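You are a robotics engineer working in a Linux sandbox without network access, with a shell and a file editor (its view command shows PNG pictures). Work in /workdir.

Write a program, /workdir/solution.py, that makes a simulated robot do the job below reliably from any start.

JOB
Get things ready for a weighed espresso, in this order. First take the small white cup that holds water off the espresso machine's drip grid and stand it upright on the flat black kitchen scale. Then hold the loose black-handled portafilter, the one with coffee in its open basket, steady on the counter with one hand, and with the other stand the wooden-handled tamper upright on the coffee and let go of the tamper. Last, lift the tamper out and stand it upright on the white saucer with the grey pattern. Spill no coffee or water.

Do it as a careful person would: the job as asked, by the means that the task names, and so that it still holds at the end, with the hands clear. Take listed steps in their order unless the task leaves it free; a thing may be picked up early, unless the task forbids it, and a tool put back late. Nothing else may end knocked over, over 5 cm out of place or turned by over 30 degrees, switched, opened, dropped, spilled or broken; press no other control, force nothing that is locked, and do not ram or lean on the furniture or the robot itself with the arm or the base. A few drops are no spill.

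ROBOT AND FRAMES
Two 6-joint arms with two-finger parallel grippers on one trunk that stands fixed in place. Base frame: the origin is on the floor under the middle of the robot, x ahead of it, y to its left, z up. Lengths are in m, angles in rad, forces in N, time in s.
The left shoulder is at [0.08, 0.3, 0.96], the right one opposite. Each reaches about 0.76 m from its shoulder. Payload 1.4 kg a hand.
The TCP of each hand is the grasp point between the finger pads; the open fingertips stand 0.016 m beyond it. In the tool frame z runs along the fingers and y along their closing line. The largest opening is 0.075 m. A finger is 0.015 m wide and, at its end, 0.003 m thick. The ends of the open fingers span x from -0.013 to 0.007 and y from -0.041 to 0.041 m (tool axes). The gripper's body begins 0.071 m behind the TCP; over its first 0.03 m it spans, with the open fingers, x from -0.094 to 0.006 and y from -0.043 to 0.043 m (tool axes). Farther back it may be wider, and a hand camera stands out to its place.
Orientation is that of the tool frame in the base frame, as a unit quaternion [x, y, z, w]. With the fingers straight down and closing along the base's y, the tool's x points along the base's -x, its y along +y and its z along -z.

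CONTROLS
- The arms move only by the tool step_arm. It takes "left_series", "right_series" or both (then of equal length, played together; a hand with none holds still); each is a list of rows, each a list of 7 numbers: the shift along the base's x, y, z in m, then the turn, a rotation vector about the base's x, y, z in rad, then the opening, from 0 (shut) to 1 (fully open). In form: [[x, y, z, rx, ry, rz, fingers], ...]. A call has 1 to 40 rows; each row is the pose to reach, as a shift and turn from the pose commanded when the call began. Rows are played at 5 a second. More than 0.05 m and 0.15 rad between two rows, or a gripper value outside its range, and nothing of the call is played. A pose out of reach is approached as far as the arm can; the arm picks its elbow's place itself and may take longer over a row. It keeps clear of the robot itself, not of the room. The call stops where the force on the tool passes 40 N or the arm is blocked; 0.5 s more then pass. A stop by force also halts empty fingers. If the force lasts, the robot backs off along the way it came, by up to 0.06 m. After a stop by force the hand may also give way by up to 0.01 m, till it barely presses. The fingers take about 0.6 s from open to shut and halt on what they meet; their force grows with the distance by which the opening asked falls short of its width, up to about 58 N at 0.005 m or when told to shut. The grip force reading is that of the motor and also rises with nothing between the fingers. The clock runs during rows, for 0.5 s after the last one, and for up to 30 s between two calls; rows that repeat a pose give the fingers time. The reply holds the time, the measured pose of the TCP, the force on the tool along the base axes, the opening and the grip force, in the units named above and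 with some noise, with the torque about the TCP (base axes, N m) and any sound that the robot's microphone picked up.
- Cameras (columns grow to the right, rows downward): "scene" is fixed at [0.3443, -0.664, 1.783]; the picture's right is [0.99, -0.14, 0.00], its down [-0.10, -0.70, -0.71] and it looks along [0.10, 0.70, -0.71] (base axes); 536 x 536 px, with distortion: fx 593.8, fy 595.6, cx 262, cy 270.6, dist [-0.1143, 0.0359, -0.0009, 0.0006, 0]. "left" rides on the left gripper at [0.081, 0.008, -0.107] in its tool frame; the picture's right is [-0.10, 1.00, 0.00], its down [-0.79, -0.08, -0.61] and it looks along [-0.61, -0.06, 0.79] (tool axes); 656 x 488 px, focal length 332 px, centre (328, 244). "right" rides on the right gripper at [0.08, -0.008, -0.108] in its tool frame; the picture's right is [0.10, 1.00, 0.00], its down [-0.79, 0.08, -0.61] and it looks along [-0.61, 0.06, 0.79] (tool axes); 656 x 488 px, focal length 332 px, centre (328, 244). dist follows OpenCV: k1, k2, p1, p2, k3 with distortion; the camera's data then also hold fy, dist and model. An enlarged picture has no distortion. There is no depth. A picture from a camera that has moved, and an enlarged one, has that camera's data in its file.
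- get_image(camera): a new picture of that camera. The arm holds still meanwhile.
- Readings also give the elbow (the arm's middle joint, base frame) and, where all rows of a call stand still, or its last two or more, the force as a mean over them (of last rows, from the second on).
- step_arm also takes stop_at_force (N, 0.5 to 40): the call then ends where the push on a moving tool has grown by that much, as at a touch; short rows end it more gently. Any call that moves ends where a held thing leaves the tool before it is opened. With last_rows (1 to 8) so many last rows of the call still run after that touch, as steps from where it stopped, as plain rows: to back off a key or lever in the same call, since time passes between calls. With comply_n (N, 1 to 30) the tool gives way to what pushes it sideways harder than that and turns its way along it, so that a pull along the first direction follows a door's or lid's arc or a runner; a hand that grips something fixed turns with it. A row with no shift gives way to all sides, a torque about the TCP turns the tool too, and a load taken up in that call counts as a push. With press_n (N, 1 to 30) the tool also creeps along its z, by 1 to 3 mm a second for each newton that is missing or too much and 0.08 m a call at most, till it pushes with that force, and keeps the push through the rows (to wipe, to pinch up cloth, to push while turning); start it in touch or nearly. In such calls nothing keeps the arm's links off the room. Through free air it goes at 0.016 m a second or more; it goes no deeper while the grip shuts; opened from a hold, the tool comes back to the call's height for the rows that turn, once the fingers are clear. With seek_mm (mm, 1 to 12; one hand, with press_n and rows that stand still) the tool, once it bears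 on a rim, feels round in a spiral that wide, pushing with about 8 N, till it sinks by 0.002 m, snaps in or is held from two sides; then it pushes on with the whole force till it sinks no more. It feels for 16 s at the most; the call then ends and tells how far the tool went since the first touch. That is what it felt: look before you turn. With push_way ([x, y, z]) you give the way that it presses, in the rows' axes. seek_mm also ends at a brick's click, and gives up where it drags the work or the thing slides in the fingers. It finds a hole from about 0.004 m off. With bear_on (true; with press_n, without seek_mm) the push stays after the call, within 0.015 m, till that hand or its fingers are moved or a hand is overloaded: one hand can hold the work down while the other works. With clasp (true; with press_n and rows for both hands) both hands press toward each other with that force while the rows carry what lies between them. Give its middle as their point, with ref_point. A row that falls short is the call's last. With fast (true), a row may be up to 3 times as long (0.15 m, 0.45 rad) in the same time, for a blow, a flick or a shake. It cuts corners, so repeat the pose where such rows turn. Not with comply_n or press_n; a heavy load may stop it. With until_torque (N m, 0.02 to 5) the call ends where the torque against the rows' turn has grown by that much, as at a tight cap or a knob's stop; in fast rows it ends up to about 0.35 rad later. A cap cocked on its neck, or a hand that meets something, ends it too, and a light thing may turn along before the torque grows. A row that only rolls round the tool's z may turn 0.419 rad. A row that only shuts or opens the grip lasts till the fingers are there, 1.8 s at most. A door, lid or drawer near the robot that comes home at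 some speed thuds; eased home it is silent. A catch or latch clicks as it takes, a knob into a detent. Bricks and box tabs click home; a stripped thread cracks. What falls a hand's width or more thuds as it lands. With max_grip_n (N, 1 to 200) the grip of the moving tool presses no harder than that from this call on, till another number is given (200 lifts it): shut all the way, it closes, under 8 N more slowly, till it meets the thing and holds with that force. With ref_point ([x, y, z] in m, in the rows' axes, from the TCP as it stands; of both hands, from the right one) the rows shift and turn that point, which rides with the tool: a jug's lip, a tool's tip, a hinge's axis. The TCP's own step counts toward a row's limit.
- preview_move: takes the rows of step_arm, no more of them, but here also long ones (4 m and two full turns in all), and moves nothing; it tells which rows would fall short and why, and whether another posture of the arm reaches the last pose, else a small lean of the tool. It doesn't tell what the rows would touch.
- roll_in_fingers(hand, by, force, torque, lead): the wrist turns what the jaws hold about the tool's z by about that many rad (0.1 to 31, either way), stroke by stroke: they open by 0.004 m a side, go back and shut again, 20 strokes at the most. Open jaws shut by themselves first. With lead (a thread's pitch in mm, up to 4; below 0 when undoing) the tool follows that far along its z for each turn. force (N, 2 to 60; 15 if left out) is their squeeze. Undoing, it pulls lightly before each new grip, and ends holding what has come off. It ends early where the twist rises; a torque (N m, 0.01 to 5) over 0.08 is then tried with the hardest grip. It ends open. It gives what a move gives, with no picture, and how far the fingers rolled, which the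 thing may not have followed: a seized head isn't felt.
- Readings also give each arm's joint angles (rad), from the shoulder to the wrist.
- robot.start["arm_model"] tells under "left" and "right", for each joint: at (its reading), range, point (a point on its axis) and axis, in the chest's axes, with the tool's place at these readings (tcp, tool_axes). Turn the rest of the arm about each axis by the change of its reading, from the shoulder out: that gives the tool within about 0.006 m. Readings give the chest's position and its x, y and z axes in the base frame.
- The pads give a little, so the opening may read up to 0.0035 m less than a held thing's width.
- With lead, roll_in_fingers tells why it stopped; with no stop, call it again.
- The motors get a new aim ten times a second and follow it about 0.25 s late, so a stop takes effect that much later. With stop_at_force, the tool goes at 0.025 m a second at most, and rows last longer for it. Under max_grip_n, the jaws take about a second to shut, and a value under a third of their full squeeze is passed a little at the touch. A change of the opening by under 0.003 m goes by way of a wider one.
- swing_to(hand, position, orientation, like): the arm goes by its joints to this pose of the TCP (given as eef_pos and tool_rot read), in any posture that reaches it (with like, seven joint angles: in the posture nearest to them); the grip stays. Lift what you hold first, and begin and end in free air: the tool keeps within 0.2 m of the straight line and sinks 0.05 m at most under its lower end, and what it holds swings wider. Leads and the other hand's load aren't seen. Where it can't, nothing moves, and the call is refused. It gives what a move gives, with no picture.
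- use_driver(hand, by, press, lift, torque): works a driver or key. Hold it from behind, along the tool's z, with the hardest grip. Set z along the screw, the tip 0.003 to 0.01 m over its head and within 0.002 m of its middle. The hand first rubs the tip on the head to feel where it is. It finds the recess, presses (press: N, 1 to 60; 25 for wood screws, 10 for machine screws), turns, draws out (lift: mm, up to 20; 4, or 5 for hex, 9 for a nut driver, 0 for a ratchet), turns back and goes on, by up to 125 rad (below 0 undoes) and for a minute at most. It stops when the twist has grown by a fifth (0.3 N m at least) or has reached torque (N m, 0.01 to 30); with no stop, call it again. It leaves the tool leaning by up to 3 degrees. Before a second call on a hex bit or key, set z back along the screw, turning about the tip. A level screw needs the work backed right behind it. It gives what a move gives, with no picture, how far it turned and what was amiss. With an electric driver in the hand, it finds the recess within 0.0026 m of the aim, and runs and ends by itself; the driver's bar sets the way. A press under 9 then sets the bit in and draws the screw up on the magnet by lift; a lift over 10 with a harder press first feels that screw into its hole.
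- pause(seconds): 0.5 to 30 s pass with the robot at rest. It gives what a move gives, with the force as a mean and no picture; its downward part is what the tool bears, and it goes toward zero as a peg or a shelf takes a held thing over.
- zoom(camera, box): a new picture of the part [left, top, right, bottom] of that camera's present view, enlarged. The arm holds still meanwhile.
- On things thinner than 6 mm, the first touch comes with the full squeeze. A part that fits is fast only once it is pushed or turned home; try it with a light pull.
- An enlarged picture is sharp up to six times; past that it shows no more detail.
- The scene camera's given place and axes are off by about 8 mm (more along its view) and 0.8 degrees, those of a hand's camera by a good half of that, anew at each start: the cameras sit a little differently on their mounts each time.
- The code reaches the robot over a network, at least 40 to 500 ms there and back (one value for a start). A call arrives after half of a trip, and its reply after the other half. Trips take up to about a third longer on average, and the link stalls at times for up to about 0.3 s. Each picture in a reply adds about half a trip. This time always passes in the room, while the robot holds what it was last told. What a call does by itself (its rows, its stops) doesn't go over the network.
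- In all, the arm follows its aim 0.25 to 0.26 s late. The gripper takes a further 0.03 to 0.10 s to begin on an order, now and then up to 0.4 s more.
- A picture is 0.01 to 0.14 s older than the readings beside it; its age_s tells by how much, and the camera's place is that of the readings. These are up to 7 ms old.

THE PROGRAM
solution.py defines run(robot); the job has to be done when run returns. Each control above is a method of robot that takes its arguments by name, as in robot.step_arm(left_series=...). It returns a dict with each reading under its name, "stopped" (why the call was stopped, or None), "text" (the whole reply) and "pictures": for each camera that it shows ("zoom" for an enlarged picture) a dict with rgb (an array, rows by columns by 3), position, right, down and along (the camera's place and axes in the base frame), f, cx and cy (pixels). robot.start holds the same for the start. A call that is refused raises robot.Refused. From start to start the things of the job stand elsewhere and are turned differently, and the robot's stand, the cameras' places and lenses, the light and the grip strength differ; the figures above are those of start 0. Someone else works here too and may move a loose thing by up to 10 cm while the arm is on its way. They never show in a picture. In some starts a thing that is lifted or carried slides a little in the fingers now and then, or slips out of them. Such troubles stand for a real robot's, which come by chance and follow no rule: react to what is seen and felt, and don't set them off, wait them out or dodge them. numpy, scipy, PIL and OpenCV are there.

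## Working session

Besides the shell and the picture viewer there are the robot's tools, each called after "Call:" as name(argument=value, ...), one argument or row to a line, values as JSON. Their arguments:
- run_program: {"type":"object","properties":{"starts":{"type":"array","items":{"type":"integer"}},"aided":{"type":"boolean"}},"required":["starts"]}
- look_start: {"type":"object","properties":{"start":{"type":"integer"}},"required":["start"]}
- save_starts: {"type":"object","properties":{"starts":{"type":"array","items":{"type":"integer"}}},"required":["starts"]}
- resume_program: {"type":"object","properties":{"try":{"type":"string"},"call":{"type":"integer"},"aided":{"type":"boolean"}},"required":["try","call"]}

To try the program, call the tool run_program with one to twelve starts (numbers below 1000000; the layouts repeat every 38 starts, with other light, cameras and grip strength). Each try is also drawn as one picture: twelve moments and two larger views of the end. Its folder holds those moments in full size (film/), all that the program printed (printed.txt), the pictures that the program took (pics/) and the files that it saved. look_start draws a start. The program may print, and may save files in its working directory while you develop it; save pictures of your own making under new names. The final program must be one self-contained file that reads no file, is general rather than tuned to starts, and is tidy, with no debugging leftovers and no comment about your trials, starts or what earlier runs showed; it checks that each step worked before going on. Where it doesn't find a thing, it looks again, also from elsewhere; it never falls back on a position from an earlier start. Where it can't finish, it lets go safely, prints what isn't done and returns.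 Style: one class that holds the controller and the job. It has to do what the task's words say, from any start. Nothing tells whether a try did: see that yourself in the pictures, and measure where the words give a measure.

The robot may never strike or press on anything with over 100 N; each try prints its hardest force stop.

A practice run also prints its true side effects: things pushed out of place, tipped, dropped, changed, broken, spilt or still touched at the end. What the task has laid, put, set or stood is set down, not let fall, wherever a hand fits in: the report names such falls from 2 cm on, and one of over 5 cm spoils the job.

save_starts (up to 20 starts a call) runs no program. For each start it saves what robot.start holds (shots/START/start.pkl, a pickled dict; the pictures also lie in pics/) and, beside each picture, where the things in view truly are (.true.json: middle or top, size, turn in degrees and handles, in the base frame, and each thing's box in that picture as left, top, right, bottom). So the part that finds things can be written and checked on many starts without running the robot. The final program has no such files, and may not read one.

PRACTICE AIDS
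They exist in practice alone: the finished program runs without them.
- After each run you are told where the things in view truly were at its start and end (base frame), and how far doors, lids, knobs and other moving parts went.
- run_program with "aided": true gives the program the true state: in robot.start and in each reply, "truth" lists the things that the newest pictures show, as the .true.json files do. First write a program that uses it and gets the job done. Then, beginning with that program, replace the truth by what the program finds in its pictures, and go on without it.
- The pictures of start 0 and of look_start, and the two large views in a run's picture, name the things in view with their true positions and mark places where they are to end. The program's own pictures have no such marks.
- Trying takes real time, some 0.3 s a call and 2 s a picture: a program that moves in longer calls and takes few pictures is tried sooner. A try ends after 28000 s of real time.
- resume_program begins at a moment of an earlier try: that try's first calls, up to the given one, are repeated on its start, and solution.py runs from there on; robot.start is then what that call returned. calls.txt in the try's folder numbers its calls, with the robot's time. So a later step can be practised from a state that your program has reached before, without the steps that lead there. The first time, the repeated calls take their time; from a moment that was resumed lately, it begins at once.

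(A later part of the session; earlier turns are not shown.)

```bash
cd /workdir; cat dev/job.py
```

```text
from core import *
from contextlib import suppress
from itertools import product

# Choices for the plans. A merit is a gap to the nearest obstacle, less a little for whatever else speaks against it.

PITCHES, SWINGS = np.arange(-10, 76, 2.5) * DEG, np.arange(-75, 76, 15) * DEG
ENOUGH, AMPLE = .012, .025
NEAR = .06  # a grip on the portafilter within this distance of the basket's middle bears it without drooping
LOOKOUTS = (0, 60), (0, 30), (-.45, 30), (-.45, 60), (.4, 60), (.3, 35)  # outward yaw in rad, pitch in degrees
BETWEEN_ARMS = np.arange(-.2, .21, .04), np.array([-150, -120, -90, -65, 65, 90, 120, 150, 180]) * DEG  # y and yaw
SEATS = {'scale': vec(.018, 0, .018), 'saucer': vec(0, 0, .005), 'portafilter': vec(0, 0, -.009)}


def handle_grips():
    """Poses of the tool on the portafilter's handle, in its frame, and what speaks against each."""
    far, slant, lean, flip = grid((.05, .056, .075, .09, .105, .12), np.arange(-40, 41, 20) * DEG,
                                  np.arange(40, 141, 10) * DEG, (1, -1))
    along = unit(vec(1, 0, -.227))
    y = turn(slant[:, None] * along) @ Y
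    z = along * np.cos(lean)[:, None] + np.cross(y, along) * np.sin(lean)[:, None]
    rots = np.stack([np.cross(y, z) * flip[:, None], y * flip[:, None], z], -1)
    places = vec(far, 0, -.0152 - .227 * far) - rots @ THINGS['portafilter'].seat
    rim = ((.035 * heading(np.arange(-40, 41, 10) * DEG) - places[:, None]) @ rots)[..., 0].min(1)
    keep = (far > .07) | (rim > .009)
    return places[keep], rots[keep], .007 * abs(slant[keep])


def way_up(name, rots):
    """The shift by which a hand with these axes lifts a thing."""
    back, up = THINGS[name].lift
    return up * Z - back * heading(bearing(rots[..., 2]))


def leaning(merit):
    """The merit of each pitch where the cup may be set down with the hand pitched up to two steps more."""
    return np.max([np.roll(merit, -steps, -1) - .003 * steps for steps in range(3)], 0)


def jointly(a, b):
    """The merit of two moves with one grip: mostly that of the worse one."""
    return np.minimum(a, b) + .1 * (a + b)


class Job(Core):

    # Planning

    def room(self, hand, places, rots, rise, skip, more):
        """The least clearance of an open hand at each pose, short of it and risen from it, as far as it matters."""
        gaps = np.full(places[..., 0].size, AMPLE)
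        for shift in [0, -.05 * rots[..., 2]] + ([] if rise is None else [rise]):
            keep = gaps > -.01
            poses = (places + shift).reshape(-1, 3)[keep], rots.reshape(-1, 3, 3)[keep]
            gaps[keep] = np.minimum(gaps[keep], self.clearance(hand, *poses, None, skip, more, OPENING, True))
        return gaps.reshape(places.shape[:-1])

    def busy(self, hand):
        """Whether a hand is shut on something."""
        return self.opening[hand] < 1

    def neighbour(self, hand):
        """The other arm as solids, if it has to stay where it is."""
        return self.spheres(OTHER[hand]) if self.busy(OTHER[hand]) else ()

    def grips(self, hand, name, feet, skip=(), more=()):
        """The tool's poses on the cup or tamper standing at some places, and their merit by place, yaw and pitch."""
        model = THINGS[name]
        rots = aim(bearing(feet - shoulder(hand))[..., None, None] + SWINGS[:, None], PITCHES)
        places = feet[..., None, None, :] + model.grip * Z - rots @ model.seat
        places -= rots[..., 2] * np.clip((ENOUGH - self.joints(hand, places, rots)[1]) / 3, 0, model.slack)[..., None]
        gaps = self.room(hand, places, rots, way_up(name, rots), [name, *skip], more)
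        return places, rots, gaps - .001 * abs(SWINGS)[:, None] - .002 * abs(PITCHES - .9)

    def grips_now(self, hand, name):
        """The same for the place where the thing stands, minding the other arm and the cup's ear."""
        place, rot = self.pose(name)
        foot = place + THINGS[name].grip * (rot[:, 2] - Z)
        places, rots, merits = self.grips(hand, name, foot, more=self.neighbour(hand))
        if name == 'cup':
            ear = np.arccos(heading(bearing(rots[..., 2])) @ rot[:, 0]) / DEG
            merits = np.minimum(merits, np.interp(ear, (50, 100, 130, 155), (AMPLE, ENOUGH + .003, .003, AMPLE)))
        return places, rots, merits

    def free_spots(self, name, more=()):
        """Places on the counter and on the front of the drip grid where the cup or the tamper has room to stand."""
        machine = self.pose('machine')[0]
        spots = vec(*grid(machine[0] + np.arange(-.425, -.2, .035), np.arange(-.7, .7, .05)), COUNTER)
        spots = spots[np.min([distance(solid, spots + .012 * Z) for solid in [*self.solids([name]), *more]], 0) > .06]
        if name == 'cup':
            spots = np.r_[spots, machine + vec(-.057, np.arange(.14, .23, .02), .1)]
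        return spots

    def plan_leg(self, name, ends, more=(), aside=False):
        """The next carry toward a goal: the hand, the merit of each pitch at its end, and that end (None for the goal).

        ends gives for each hand the merit of each pitch at the goal, and more is what will stand in the way of the last
        carry. With aside, the thing first has to leave its place."""
        def merits(hand, feet, more=()):
            return self.grips(hand, name, feet, more=more)[2]

        def worth(end, hand, spot):
            detour = 0 if spot is None else .006 + .02 * norm(spot - here) + .1 * (spot[2] - COUNTER)
            return jointly(starts[hand], end).max() - detour

        here = self.pose(name)[0]
        starts = {hand: self.grips_now(hand, name)[2].max(0) for hand in SIDE if not self.busy(hand)}
        options = [(np.minimum(merits(hand, here, more).max(0), ends[hand]), hand, None)
                   for hand in ends if hand in starts and not aside]
        if max([np.minimum(end, starts[hand]).max() for end, hand, _ in options], default=0) < ENOUGH:
            spots = self.free_spots(name, more)
            onward = np.max([np.minimum(merits(hand, spots, more), ends[hand]).max((1, 2)) for hand in ends], 0)
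            able = [hand for hand in starts if starts[hand].max() > -.01]
            options += [(np.minimum(merits(hand, spot).max(0), rest), hand, spot)
                        for spot, rest in zip(spots, onward) for hand in able if rest > 0]
        best = max(options, key=lambda option: worth(*option), default=None)
        if not best or np.minimum(starts[best[1]], best[0]).max() < -.008:
            raise Trouble(f'no hand can take the {name} where it has to go')
        self.log('plan', name, *best[1:], '%.4f' % np.minimum(starts[best[1]], best[0]).max(), 'pitch %d' % (PITCHES[jointly(starts[best[1]], best[0]).argmax()] / DEG))
        return best[1], best[0], best[2]

    def handle_room(self, hand, place, rot, skip=(), more=()):
        """The tool's poses on the handle of the portafilter at a pose, and their merit."""
        places, rots, flaws = handle_grips()
        places, rots = place + places @ rot.T, rot @ rots
        basket = posed(THINGS['portafilter'].solids[:1], place, rot)
        return places, rots, self.room(hand, places, rots, None, ['portafilter', *skip], [*basket, *more]) - flaws

    def plan_hold(self, place, rot):
        """The best way to hold the portafilter at a pose and bring the tamper in with the other hand."""
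        plans, own = [SimpleNamespace(merit=-1)], posed(THINGS['portafilter'].solids, place, rot)
        for hand, other in OTHER.items():
            places, rots, merits = self.handle_room(hand, place, rot, ['tamper'], [rod(place, place + .12 * Z, .03)])
            if merits.max() < 0:
                continue
            feet = place + SEATS['portafilter'], self.pose('tamper')[0]
            tables = [self.grips(other, 'tamper', foot, ['portafilter'], own) for foot in feet]
            arms = [balls(other, inverse(other, tcps[merit > 0], axes[merit > 0])[0], OPENING)
                    for tcps, axes, merit in tables]
            for i in np.argsort(-merits)[:20]:
                centres, radii = balls(hand, inverse(hand, places[i], rots[i])[0], .04)
                tamp, pick = [np.minimum(merit, merits[i]) for _, _, merit in tables]
                for merit, (_, _, alone), (theirs, sizes) in zip((tamp, pick), tables, arms):
                    gaps = (norm(theirs[:, :, None] - centres) - radii - sizes[:, None]).min((1, 2), initial=1)
                    merit[alone > 0] = np.minimum(merit[alone > 0], gaps - .012)
                tamp[:, PITCHES < .6] = -1
                plans.append(SimpleNamespace(merit=max(np.minimum(tamp.max(0), pick.max(0)).max(), tamp.max() - .009),
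                                             hand=hand, grip=i, shift=None, ends={other: tamp.max(0)},
                                             body=[(c, None, None, r + .012) for c, r in zip(centres, radii)]))
        return max(plans, key=lambda plan: plan.merit)

    def shifts(self, place, rot, skip=()):
        """Each hand's best grips, near the basket and far from it, for carrying the portafilter to a pose.

        Gives their merit, the hand, the grip and the tool's poses at both ends."""
        options, far, up = [], handle_grips()[0][:, 0], THINGS['portafilter'].lift[1] * Z
        points = place + skin(THINGS['portafilter'].solids) @ rot.T
        space = min(distance(solid, points).min() for solid in self.solids(['portafilter', *skip])) + .004
        for hand in SIDE:
            starts, frames, first = self.handle_room(hand, *self.pose('portafilter'), skip)
            ends, rots, last = self.handle_room(hand, place, rot, skip)
            merits = np.minimum(first, last).clip(max=space)
            merits += np.interp(far, (NEAR, .07, .12), (.006, 0, -.005)) * (merits > 0)
            best = [np.where(kind, merits, -1).argmax() for kind in (far < NEAR, far > NEAR)]
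            options += [(merits[i], hand, i, (starts[i] + up, frames[i]), (ends[i] + up, rots[i])) for i in best]
        return sorted(options, key=lambda option: -option[0])

    def sweep(self, option, skip=()):
        """The solids that the portafilter passes through in such a carry; none if it has no clear way."""
        _, hand, grip, start, end = option
        place, rot = among(handle_grips(), grip)
        solids = posed(THINGS['portafilter'].solids, -place @ rot, rot.T)
        chain = self.route(hand, start, end, ('portafilter', skin(solids)), width=.022, alone=True, skip=skip) or []
        poses = [pose for a, b in zip(chain, chain[1:]) for pose in zip(*between(a, b, np.linspace(0, 1, 4)))]
        return [solid for pose in poses for solid in posed(solids, *pose)]

    def plan_regrip(self, place, rot):
        """The merit of a pose of the portafilter for taking it near the basket, where it can be lifted over things."""
        near = handle_grips()[0][:, 0] < NEAR
        return SimpleNamespace(merit=max(self.handle_room(hand, place, rot)[2][near].max() for hand in SIDE), body=[])

    def plan_shift(self, judge, region, skip=()):
        """The best plan that judge makes for a pose in a region, with the carry that brings the portafilter there.

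        The things in skip may be put aside first. Gives None if there is no such plan."""
        (place, rot), (x, y, yaw) = self.pose('portafilter'), grid(np.arange(.38, .53, .035), *region)
        places, rots = vec(x, y, place[2]), turn(yaw[:, None] * Z)
        points = places[:, None] + skin(THINGS['portafilter'].solids) @ np.swapaxes(rots, 1, 2)
        free = np.min([distance(solid, points).min(1) for solid in self.solids(['portafilter', *skip])], 0) > .025
        free &= (points[..., 0].min(1) > self.front() + .015) & (stride((place, rot), (places, rots)) > .05)
        costs = .02 * norm(places - place) + .002 * norm(rotvec(rots @ rot.T))
        best, worth, tries = None, -1, 0
        for k in np.argsort(costs):
            least = max(.008, worth + costs[k])
            if not free[k] or tries > (8 if best else 24) or least > AMPLE - .004:
                continue
            options = [option for option in self.shifts(places[k], rots[k], skip) if option[0] + .004 > least]
            plan = options and judge(places[k], rots[k])
            for option in options if plan and plan.merit > least else []:
                swept, tries = self.sweep(option, skip), tries + 1
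                if swept:
                    best, worth = plan, min(option[0] + .004, plan.merit) - costs[k]
                    plan.shift, plan.blocked = (*option[1:3], places[k], rots[k]), bool(skip)
                    plan.body += swept
                    self.log('turn', skip, *option[1:3], places[k], '%d' % (yaw[k] / DEG), 'shift %.3f hold %.3f' % (option[0], plan.merit), tries)
                    break
        return best

    def plan_tamp(self):
        """A plan for holding the portafilter where it lies or, if both hands have no room there, for shifting it."""
        place, rot = self.pose('portafilter')
        plan = self.plan_hold(place, rot)
        self.log('hold %.3f' % plan.merit)
        if plan.merit < (.003 if self.trail else .007):
            plan = (self.plan_shift(self.plan_hold, BETWEEN_ARMS)
                    or self.plan_shift(self.plan_hold, BETWEEN_ARMS, ['tamper']) or plan)
        if plan.merit < 0:
            around = place[1] + np.arange(-.08, .09, .04), bearing(rot[:, 0]) + np.arange(-1, 1.1, .5)
            plan = self.plan_shift(self.plan_regrip, around)
        if not plan:
            raise Trouble('both hands have no room at the portafilter')
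        return plan

    def plan_return(self, place, rot):
        """The best carry of the portafilter to a pose or close to it, or None."""
        nudges = [(0, 0, 0), *product((-.014, .014), (-.014, .014), (-.15, .15))]
        poses = [(place + (x, y, 0) - .045 * yaw * rot[:, 1], turn(yaw * Z) @ rot) for x, y, yaw in nudges]
        options = [(option[0] + .006 * (k == 0), option, pose)
                   for k, pose in enumerate(poses) for option in self.shifts(*pose) if option[0] > -.005]
        for _, option, pose in sorted(options, key=lambda option: -option[0])[:12]:
            if self.sweep(option):
                self.log('back', option[:3], pose[0] - place)
                return (*option[1:3], *pose)
        return None

    # Looking round

    def see(self, camera, *names):
        """Takes a picture and tells for each thing whether it shows where it should be."""
        view = self.view(camera)
        return [self.look(view, name) for name in names]

    def confirm(self, name, *cameras):
        """Makes sure of a thing's place with the first camera that shows it, else searches round about.

        Gives the first camera's view."""
        views = []
        for camera in cameras:
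            views.append(self.view(camera))
            if self.look(views[-1], name):
                return views[0]
        if not any(self.look(view, name, True) for view in views):
            raise Trouble(f'the {name} is not to be seen')
        return views[0]
< truncated lines 255-421 >
... """Opens a hand, draws it back and sees where its load stands."""
        name, self.held[hand] = self.held[hand], None
        if self.gripping(hand, name):
            self.doubt(name, .003, .003, .003, .03, .03, .05)
        elif name:
            place, rot = self.pose(name)
            self.put(name, np.r_[place[:2], self.surface(name)], rot, .03)
            self.doubt(name, 0, 0, .02, .2, .2, 0)
        self.fingers(hand, OPENING)
        tcp, rot = self.pose(hand)
        self.move(hand, tcp - .055 * rot[:, 2], within=.006)
        if name:
            self.confirm(name, hand, 'scene')
        self.show('stood')

    # Carrying

    def carrying(self, hand, place, yaw, lean=0):
        """The tool's pose that brings its load to a place, upright but for a lean, with the closing line at a yaw."""
        (tcp, rot), (foot, axes) = self.pose(hand), self.pose(self.held[hand])
        change = turn(np.cross(axes[:, 2], Z))
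        change = turn(lean * heading(yaw)) @ turn((yaw - bearing(change @ rot[:, 1])) * Z) @ change
        return place + change @ (tcp - foot), change @ rot

    def carry(self, hand, goal):
        """Carries a load to the pose goal(), stopping now and then to see how it sits."""
        for _ in range(8):
            chain, rest = self.way(hand, goal()), .2
            for k, (a, b) in enumerate(zip(chain, chain[1:])):
                if stride(a, b) > rest + .03:
                    chain = chain[:k + 1] + [*zip(*between(a, b, [max(rest, 0) / stride(a, b)]))]
                    break
                rest -= stride(a, b)
            self.follow(hand, chain, .014)
            self.mind(hand)
            if stride(self.pose(hand), goal()) < .025:
                return
        raise Trouble(f'the {self.held[hand]} does not get there')

    def set_ways(self, hand, targets):
        """For each of some places: the merit of standing the held thing there, and the yaw and lean that this takes."""
        name = self.held[hand]
        pitch = abs(PITCHES + np.arcsin(self.pose(hand)[1][:, 2] @ self.pose(name)[1][:, 2])).argmin()
        _, rots, merits = self.grips(hand, name, targets, more=self.neighbour(hand))
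        merits = merits[..., pitch:pitch + (4 if name == 'cup' else 1)]
        merits = merits - .003 * np.arange(merits.shape[-1])
        best = [np.unravel_index(merit.argmax(), merit.shape) for merit in merits]
        ways = [(bearing(rot[swing, 0, :, 1]), PITCHES[steps] - PITCHES[0]) for rot, (swing, steps) in zip(rots, best)]
        return merits.max((1, 2)), ways

    def bring(self, hand, target, height, support=None, lean=0):
        """Carries the cup or the tamper to above target(), looking at its support on the way.

        Gives the yaw and lean at which it is to go down."""
        for _ in range(3):
            planned = target()
            (merit,), (way,) = self.set_ways(hand, planned[None])
            way = way[0], way[1] + lean
            self.log('bring', np.array(way) / DEG, '%.4f' % merit)
            if merit < -.008:
                break
            if support:
                self.carry(hand, lambda: self.stand_off(hand, *self.carrying(hand, planned + height * Z, *way)))
                self.confirm(support, hand, 'scene', OTHER[hand])
            if norm(target() - planned) < .025:
                self.carry(hand, lambda: self.carrying(hand, target() + height * Z, *way))
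                return way
        raise Trouble(f'the {hand} hand has no room to set the {self.held[hand]} down')

    def lower(self, hand, target, way, *marks):
        """Sets the load down at target() and lets go."""
        for _ in range(3):
            self.move(hand, *self.carrying(hand, target() + .009 * Z, *way), pace=.005, within=.0025)
            self.mind(hand, *marks)
            miss = self.pose(self.held[hand])[0] - target()
            if norm(miss[:2]) < .004:
                break
        self.touch_down(hand, miss[2])
        self.let_go(hand)

    def stand(self, hand, spot):
        """Carries the cup or the tamper to a free spot and leaves it there."""
        self.lower(hand, lambda: spot, self.bring(hand, lambda: spot, .02))

    def on(self, support):
        """Where a thing is to stand on a support."""
        place, rot = self.pose(support)
        return place + rot @ SEATS[support]

    def relocate(self, name, support):
        """Stands the cup or the tamper on a support, by way of other places where one grip doesn't serve."""
        target = partial(self.on, support)
        for _ in range(4):
            if norm(self.pose(name)[0] - target()) < (.035 if name == 'cup' else .014):
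                return
            self.inspect(name)
            ends = {hand: self.grips(hand, name, target())[2].max(0) for hand in SIDE}
            if name == 'cup':
                ends = {hand: leaning(merit) for hand, merit in ends.items()}
            hand, end, spot = self.plan_leg(name, ends)
            if not self.busy(OTHER[hand]):
                self.park(OTHER[hand])
            self.pick(hand, name, end)
            if self.busy(OTHER[hand]):
                self.let_go(OTHER[hand])
                self.park(OTHER[hand])
            if spot is None:
                self.lower(hand, target, self.bring(hand, target, .025, support), support)
            else:
                self.stand(hand, spot)
        raise Trouble(f'the {name} does not stand on the {support}')

    def stand_up(self):
        """Lifts the toppled tamper by its knob, held so lightly that it swings upright, and sets it down."""
        def options(hand):
            place, rot = self.pose(TOPPLED)
            rots = aim(bearing(rot[:, 0]) + yaws, pitches)
            places = place + .021 * Z - rots @ THINGS['tamper'].seat
            gaps = self.room(hand, places, rots, rot @ rise, [TOPPLED], posed(THINGS[TOPPLED].solids[:1], place, rot))
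            return places, rots, gaps - .003 * abs(np.cos(pitches)) - .018 * np.sin(yaws) ** 2

        yaws, pitches = grid(np.radians(np.r_[-36:37:9, 144:217:9]), np.arange(30, 151, 5) * DEG)
        rise = vec(.03, 0, .062)
        hand = max(SIDE, key=lambda hand: options(hand)[2].max())
        self.park(OTHER[hand])
        self.take(hand, TOPPLED, partial(options, hand))
        tcp, rot = self.pose(hand)[0], self.belief.pop(TOPPLED)[1]
        self.put('tamper', tcp - THINGS['tamper'].grip * Z, rot, .005)
        self.held[hand] = 'tamper'
        self.move(hand, tcp + rot @ rise, pace=.004)
        self.show('hung')
        self.touch_down(hand, self.pose('tamper')[0][2] - self.surface('tamper'))
        self.let_go(hand)

    # The portafilter

    def grasp_handle(self, hand, grip):
        """Takes hold of the portafilter's handle with a planned grip."""
        def options():
            places, rots, merits = self.handle_room(hand, *self.pose('portafilter'))
            if stride(self.pose('portafilter'), planned) > .04:
                raise Trouble('the portafilter is not where it was')
            return places[[grip]], rots[[grip]], merits[[grip]]

        planned = self.pose('portafilter')
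        self.park(OTHER[hand])
        self.take(hand, 'portafilter', options)

    def lay(self, hand, place, rot):
        """Carries the portafilter to a pose and sets it down.

        The hand keeps the slant that it had at the grip, so that the counter sets a drooping basket right."""
        def goal(height):
            (tcp, axes), (middle, frame), (origin, slant) = self.pose(hand), self.pose('portafilter'), self.origin
            yaw = bearing(rot[:, 0]) - bearing(frame[:, 0]) + bearing(axes[:, 1]) - bearing(slant[:, 1])
            slant = turn(yaw * Z) @ slant
            tcp = np.r_[(place + slant @ axes.T @ (tcp - middle))[:2], origin[2] + height]
            short = np.clip((.004 - self.joints(hand, tcp, slant)[1]) / 3, 0, .012)
            return tcp - short * heading(bearing(tcp - shoulder(hand))), slant

        self.carry(hand, lambda: goal(THINGS['portafilter'].lift[1]))
        self.move(hand, *goal(.008), pace=.005)
        self.mind(hand)
        self.touch_down(hand, self.pose(hand)[0][2] - self.origin[0][2])
        self.let_go(hand)

    def shift(self, hand, grip, place, rot):
        """Moves the portafilter to a pose and keeps in mind where it lay."""
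        self.grasp_handle(hand, grip)
        self.trail.append(self.pose('portafilter'))
        self.lift(hand, 'portafilter')
        self.lay(hand, place, rot)

    def tamp(self):
        """Makes room if need be, takes hold of the portafilter, and stands the tamper on the coffee."""
        for _ in range(6):
            plan = self.plan_tamp()
            if plan.shift and not plan.blocked:
                self.shift(*plan.shift)
                continue
            hand, end, spot = self.plan_leg('tamper', plan.ends, plan.body, bool(plan.shift))
            if spot is None:
                break
            self.park(OTHER[hand])
            self.pick(hand, 'tamper', end)
            self.stand(hand, spot)
        if plan.shift or spot is not None:
            raise Trouble('the tamper stands in the way')
        self.grasp_handle(plan.hand, plan.grip)
        self.pick(hand, 'tamper', end)
        self.insert(hand, self.bring(hand, partial(self.on, 'portafilter'), .036, 'portafilter', -10 * DEG)[0])
        self.let_go(hand)
        if not self.seated():
            raise Trouble('the tamper does not stand on the coffee')

    def seated(self):
        """Whether the tamper stands upright in the basket, well below its rim."""
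        (foot, axes), (middle, frame) = self.pose('tamper'), self.pose('portafilter')
        self.log('REL', (foot - middle) * 1e3, (self.true('tamper')[0] - self.true('portafilter')[0]) * 1e3 if self.tap.T else '')
        upright = axes[:, 2] @ frame[:, 2] > np.cos(7 * DEG)
        return upright and norm((foot - middle)[:2]) < .012 and foot[2] < middle[2] - .005

    def insert(self, hand, yaw):
        """Dips the near edge of the tamper's base into the basket, draws it against the wall and lets it down level."""
        def over(ahead, height, lean):
            foot = self.pose('portafilter')[0] + ahead * heading(yaw - np.pi / 2) + height * Z
            return self.carrying(hand, foot, yaw, lean * DEG)

        for _ in range(4):
            for height in .015, .01, .01, .01, .01:
                self.move(hand, *over(.005, height, -10), pace=.005, within=.002)
                seen = all(self.mind(hand, 'portafilter'))
                miss = self.pose(hand)[0] - over(.005, .01, -10)[0]
                if seen and norm(miss[:2]) < .0025 and miss[2] < .004:
                    break
            dip = over(.005, -.002, -10), over(-.004, -.005, -10), over(-.003, -.011, 0), over(0, -.011, 0)
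            self.follow(hand, [self.pose(hand), *dip], .0025)
            self.show('in')
            self.touch_down(hand, 0)
            seen = all(self.mind(hand, 'portafilter'))
            if seen and not self.seated():
                self.send(hand, np.zeros((2, 7)), press_n=4, seek_mm=4, push_way=[0, 0, -1])
                seen = all(self.mind(hand, 'portafilter'))
            if seen and self.seated():
                return
            self.move(hand, self.pose(hand)[0] + .02 * Z, pace=.004)
        raise Trouble('the tamper does not go into the basket')

    def put_back(self):
        """Returns the portafilter to where it lay at first, if need be by way of the place where it lay next."""
        for _ in range(4):
            poses = self.pose('portafilter'), *self.trail[:1]
            ends = [place + np.outer((0, .09), rot[:, 0]) for place, rot in poses]
            off = ends[0] - ends[-1]
            self.log('off', off)
            if norm(off).max() < .038 and norm(off[1] - off[0]) < .033:
                return
            shift = self.plan_return(*self.trail[0]) or self.trail[1:] and self.plan_return(*self.trail[1])
            if not shift:
                break
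            self.shift(*shift)
        raise Trouble('no hand can put the portafilter back')

    # The job

    def surface(self, name):
        """The height at which a thing comes to stand where it is."""
        below = np.r_[self.pose(name)[0][:2], COUNTER + .01]
        for support, height in ('machine', .1), ('scale', .018), ('saucer', .005), ('portafilter', -.009):
            if support != name and distance(posed(THINGS[support].solids, *self.pose(support))[0], below) < 0:
                return self.pose(support)[0][2] + height
        return COUNTER + THINGS[name].height * (name == 'portafilter')

    def put_down(self, hand):
        """Sets a load down at a good place near by."""
        name = self.held[hand]
        if name == 'portafilter':
            self.lay(hand, *self.trail[-1])
        else:
            spots = self.free_spots(name)
            merits = np.minimum(self.set_ways(hand, spots)[0], ENOUGH) - .03 * norm(spots - self.pose(name)[0])
            self.stand(hand, spots[merits.argmax()])

    def free_hands(self):
        """Lets go of everything; a load is first set down near by or, failing that, on what lies under it."""
        for hand in sorted(SIDE, key=lambda hand: not self.held[hand]):
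            name = self.held[hand]
            with suppress(*self.troubles):
                if self.gripping(hand, self.held[hand]):
                    self.put_down(hand)
            with suppress(*self.troubles):
                if self.gripping(hand, self.held[hand]):
                    self.touch_down(hand, self.pose(name)[0][2] - self.surface(name))
            with suppress(*self.troubles):
                if self.busy(hand):
                    self.let_go(hand)

    def work(self):
        """Does the steps in their order. After trouble it frees its hands, looks round and takes that step again."""
        steps = [('standing the cup on the scale', partial(self.relocate, 'cup', 'scale')),
                 ('standing the tamper on the coffee', self.tamp),
                 ('standing the tamper on the saucer', partial(self.relocate, 'tamper', 'saucer')),
                 ('putting the portafilter back', self.put_back)]
        failures, lost = 0, True
        while steps and failures < 7:
            try:
                if lost:
                    self.free_hands()
                    self.survey(max(0, failures - 1))
                    if TOPPLED in self.belief:
                        self.stand_up()
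                steps[0][1]()
                steps, failures, lost = steps[1:], 0, False
            except self.troubles as trouble:
                print(f'Trouble with {steps[0][0]}: {trouble}.')
                self.log('TROUBLE', trouble)
                failures, lost = failures + 1, True
        self.free_hands()
        for hand in SIDE:
            with suppress(*self.troubles):
                self.park(hand)
        for what, _ in steps if self.trail else steps[:-1]:
            print(f'Not done: {what}.')
```

```bash
cd /workdir; sed -n 250,425p dev/job.py
```

```text
            if self.look(views[-1], name):
                return views[0]
        if not any(self.look(view, name, True) for view in views):
            raise Trouble(f'the {name} is not to be seen')
        return views[0]

    def orient(self, views, name):
        """Turns the estimate of the cup or portafilter to where views show its handle. Gives how plainly they do."""
        model, (place, rot), turns = THINGS[name], self.pose(name), np.arange(0, 360, 2) * DEG
        for view in views:
            self.correct(view)
        trials = vec(*place, bearing(rot[:, 0]) + turns)
        scores = sum(contrast(view, model.handle, trials, model.gap).clip(0) ** 2 for view in views)
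        self.log('orient', name, '%.2f %.2f %d' % (scores[0], scores.max(), scores.argmax() * 2))
        if scores.max() > .4 + 2 * scores[np.cos(turns) > .98].max():
            self.put(name, place, turn(bearing(np.exp(10 * scores) @ heading(turns)) * Z) @ rot, .01)
            for view in views:
                self.look(view, name)
        return scores.max()

    def locate(self, views, name, matches):
        """Looks for a thing where it should be, then round about, then in its whole part of the room."""
        home = name not in self.belief or abs(self.pose(name)[0][2] - COUNTER - THINGS[name].height) < .012
        if name in self.belief and not (home and THINGS[name].witnesses > 1):
            if any([self.look(view, name) for view in views]) or any(self.look(view, name, True) for view in views):
                return True
        return home and (name == 'machine' or 'machine' in self.belief) and self.find(views, name, matches)

    def topple(self, views, matches):
        """Takes the tamper for toppled if two views agree on that; in a single one it looks much the same standing."""
        standing = self.belief.pop('tamper', None)
        matches[:] = [match for match in matches if match.view.camera in SIDE]
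        if not self.find(views, TOPPLED, matches) and standing:
            self.belief['tamper'] = standing
        return TOPPLED in self.belief

    def shows_coffee(self, views):
        """Whether the portafilter lies right way up: a view shows the coffee in it, unless the tamper covers that."""
        place = self.pose('portafilter')[0]
        for view in views:
            self.correct(view)
        return (any(contrast(view, COFFEE, vec(*place, [0]), .005)[0] > .6 for view in views)
                or any(norm((self.pose(name)[0] - place)[:2]) < .07 for name in {'tamper', TOPPLED} & {*self.belief}))

    def survey(self, first):
        """Finds every thing, looking from further places while one is missing."""
        again, lying = 'machine' in self.belief, []
        missing = {name: [] for name in THINGS if name != TOPPLED and not (again and name == 'machine')}
        self.belief.pop(TOPPLED, None)
        for outward, pitch in LOOKOUTS[first:] + LOOKOUTS[:first]:
            for hand in SIDE:
                self.park(hand, outward, pitch * DEG)
            views = [self.view(camera) for camera in CAMERAS]
            if again and 'tamper' in missing and self.topple(views, lying):
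                del missing['tamper']
            for name in list(missing):
                found = self.locate(views, name, missing[name])
                if found and (name != 'portafilter' or self.orient(views, name) > .85 and self.shows_coffee(views)):
                    del missing[name]
            if not missing:
                return
        raise Trouble(f'no upright {min(missing)} is to be found')

    def inspect(self, name):
        """Looks from close by at a thing that seems to be at the end of the arms' reach."""
        place = self.pose(name)[0] + THINGS[name].grip * Z
        hand = min(SIDE, key=lambda hand: norm(place - shoulder(hand)))
        if norm(place - shoulder(hand)) > .7 and self.grips_now(hand, name)[2].max() < ENOUGH / 2:
            rot = aim(bearing(place - shoulder(hand)), 12 * DEG)
            self.travel(hand, *self.stand_off(hand, place - .02 * rot[:, 2], rot))
            self.confirm(name, hand, 'scene')
            self.see(hand, 'machine')

    # Taking hold and letting go

    def stand_off(self, hand, place, rot):
        """A pose short of the given one from which the hand's camera sees what lies there, past any load."""
        if self.held[hand]:
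            ahead = heading(bearing(rot[:, 1]) - np.pi / 2)
            side = np.cross(Z, ahead) * np.sign(np.cross(Z, ahead) @ (self.pose(hand)[0] - place) + 1e-9)
            steps = np.array([(5, 6), (5, -6), (8, 4), (8, -4), (8, 0), (4, 0), (0, 0)]) / 100 @ [-ahead, side]
        else:
            steps = np.array([(10, 3), (8, 3), (8, 0), (6, 2), (5, 0)]) / 100 @ [-rot[:, 2], Z]
        gaps = self.clearance(hand, place + steps, np.broadcast_to(rot, (len(steps), 3, 3)), self.load(hand))
        return place + steps[np.minimum(gaps, ENOUGH).argmax()], rot

    def approach(self, hand, name, options):
        """Goes to stand off a thing till a look from there leaves the best grip as it is. Gives it and its pose."""
        grip = None
        for looks in range(5):
            places, rots, merits = options()
            if not looks or merits[grip] <= merits.max() - .003:
                grip = np.unravel_index(merits.argmax(), merits.shape)
            self.log('take', name, hand, grip, '%.4f' % merits[grip])
            if merits[grip] < -.01 or looks == 4:
                break
            goal = self.stand_off(hand, places[grip], rots[grip])
            if looks and stride(self.pose(hand), goal) < .045:
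                return grip, places[grip], rots[grip]
            self.travel(hand, *goal)
            view = self.confirm(name, hand, 'scene')
            if len(THINGS[name].handle):
                self.orient([view], name)
        raise Trouble(f'the {hand} hand has no room to take the {name}')

    def take(self, hand, name, options):
        """Closes in on a thing, looking as it goes, and grips it. options() gives the grips and their merit."""
        grip, place, rot = self.approach(hand, name, options)
        if self.pose(name)[0][2] > COUNTER + .09:
            self.see(hand, 'machine')
        ahead = rot[:, 2]
        # An ear in a finger's way is met at its top and pushed round, so that the finger can't get caught in it.
        over = .014 * Z * (name == 'cup' and -.9 < heading(bearing(ahead)) @ self.pose(name)[1][:, 0] < .55)
        for step, offset in enumerate([over - .06 * ahead, over - .03 * ahead, over, *np.zeros((3, 3))]):
            before = self.pose(name)[0]
            self.move(hand, place + offset, rot, within=.002 - offset @ ahead / 20)
            if step == 2 and over.any():
                self.doubt(name, .003, .003, 0, 0, 0, .5)
            found = self.see(hand, name)[0]
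            place, rot, merit = (table[grip] for table in options())
            if not found and not step or norm(self.pose(name)[0] - before) > .025 or merit < -.014:
                raise Trouble(f'the {name} is not where it was')
            miss = (place - self.pose(hand)[0]) @ rot
            self.log('miss', miss * 1e3)
            if not offset.any() and (not found or (abs(miss) < (.004, .002, .004)).all()):
                break
        self.fingers(hand, 0, THINGS[name].force)
        self.doubt(name, .002, .002, .001, .02, .02, .05)
        self.show('taken')
        if not self.gripping(hand, name):
            raise Trouble(f'the {hand} hand missed the {name}')

    def gripping(self, hand, name):
        """Whether the fingers stand as wide as they do on that thing."""
        return bool(name) and THINGS[name].width[0] < self.width(hand) < THINGS[name].width[1]

    def lift(self, hand, name):
        """Lifts a gripped thing just clear of where it stood."""
        self.held[hand] = name
        self.origin = place, rot = self.pose(hand)
        self.move(hand, place + way_up(name, rot), pace=.005, within=.004)
        self.mind(hand)
        self.show('lifted')

    def mind(self, hand, *marks):
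        """Checks that a hand still has its load, and sees how it sits there now, along with some other things."""
        if not self.gripping(hand, self.held[hand]):
            raise Trouble(f'the {self.held[hand]} has slipped')
        return self.see(hand, self.held[hand], *marks)

    def pick(self, hand, name, end):
        """Picks the cup or the tamper up at a pitch that also has merit at the carry's end."""
        def options():
            places, rots, merits = self.grips_now(hand, name)
            return places, rots, jointly(merits, end)

        self.take(hand, name, options)
        self.lift(hand, name)

    def touch_down(self, hand, height):
        """Lowers the load by about a height and on, till something takes its weight and the hand sinks no more."""
        for _ in range(12):
            way, (tcp, rot) = np.clip(height, .003, .03) + .005, self.pose(hand)
            self.follow(hand, [(tcp, rot), (tcp - way * Z, rot)], .003, bear=False)
            gone = tcp[2] - self.pose(hand)[0][2]
            height -= gone
            self.show('down %.4f of %.4f' % (gone, way))
            if gone < way - .003:
                return

    def let_go(self, hand):
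        """Opens a hand, draws it back and sees where its load stands."""
        name, self.held[hand] = self.held[hand], None
        if self.gripping(hand, name):
            self.doubt(name, .003, .003, .003, .03, .03, .05)
        elif name:
```

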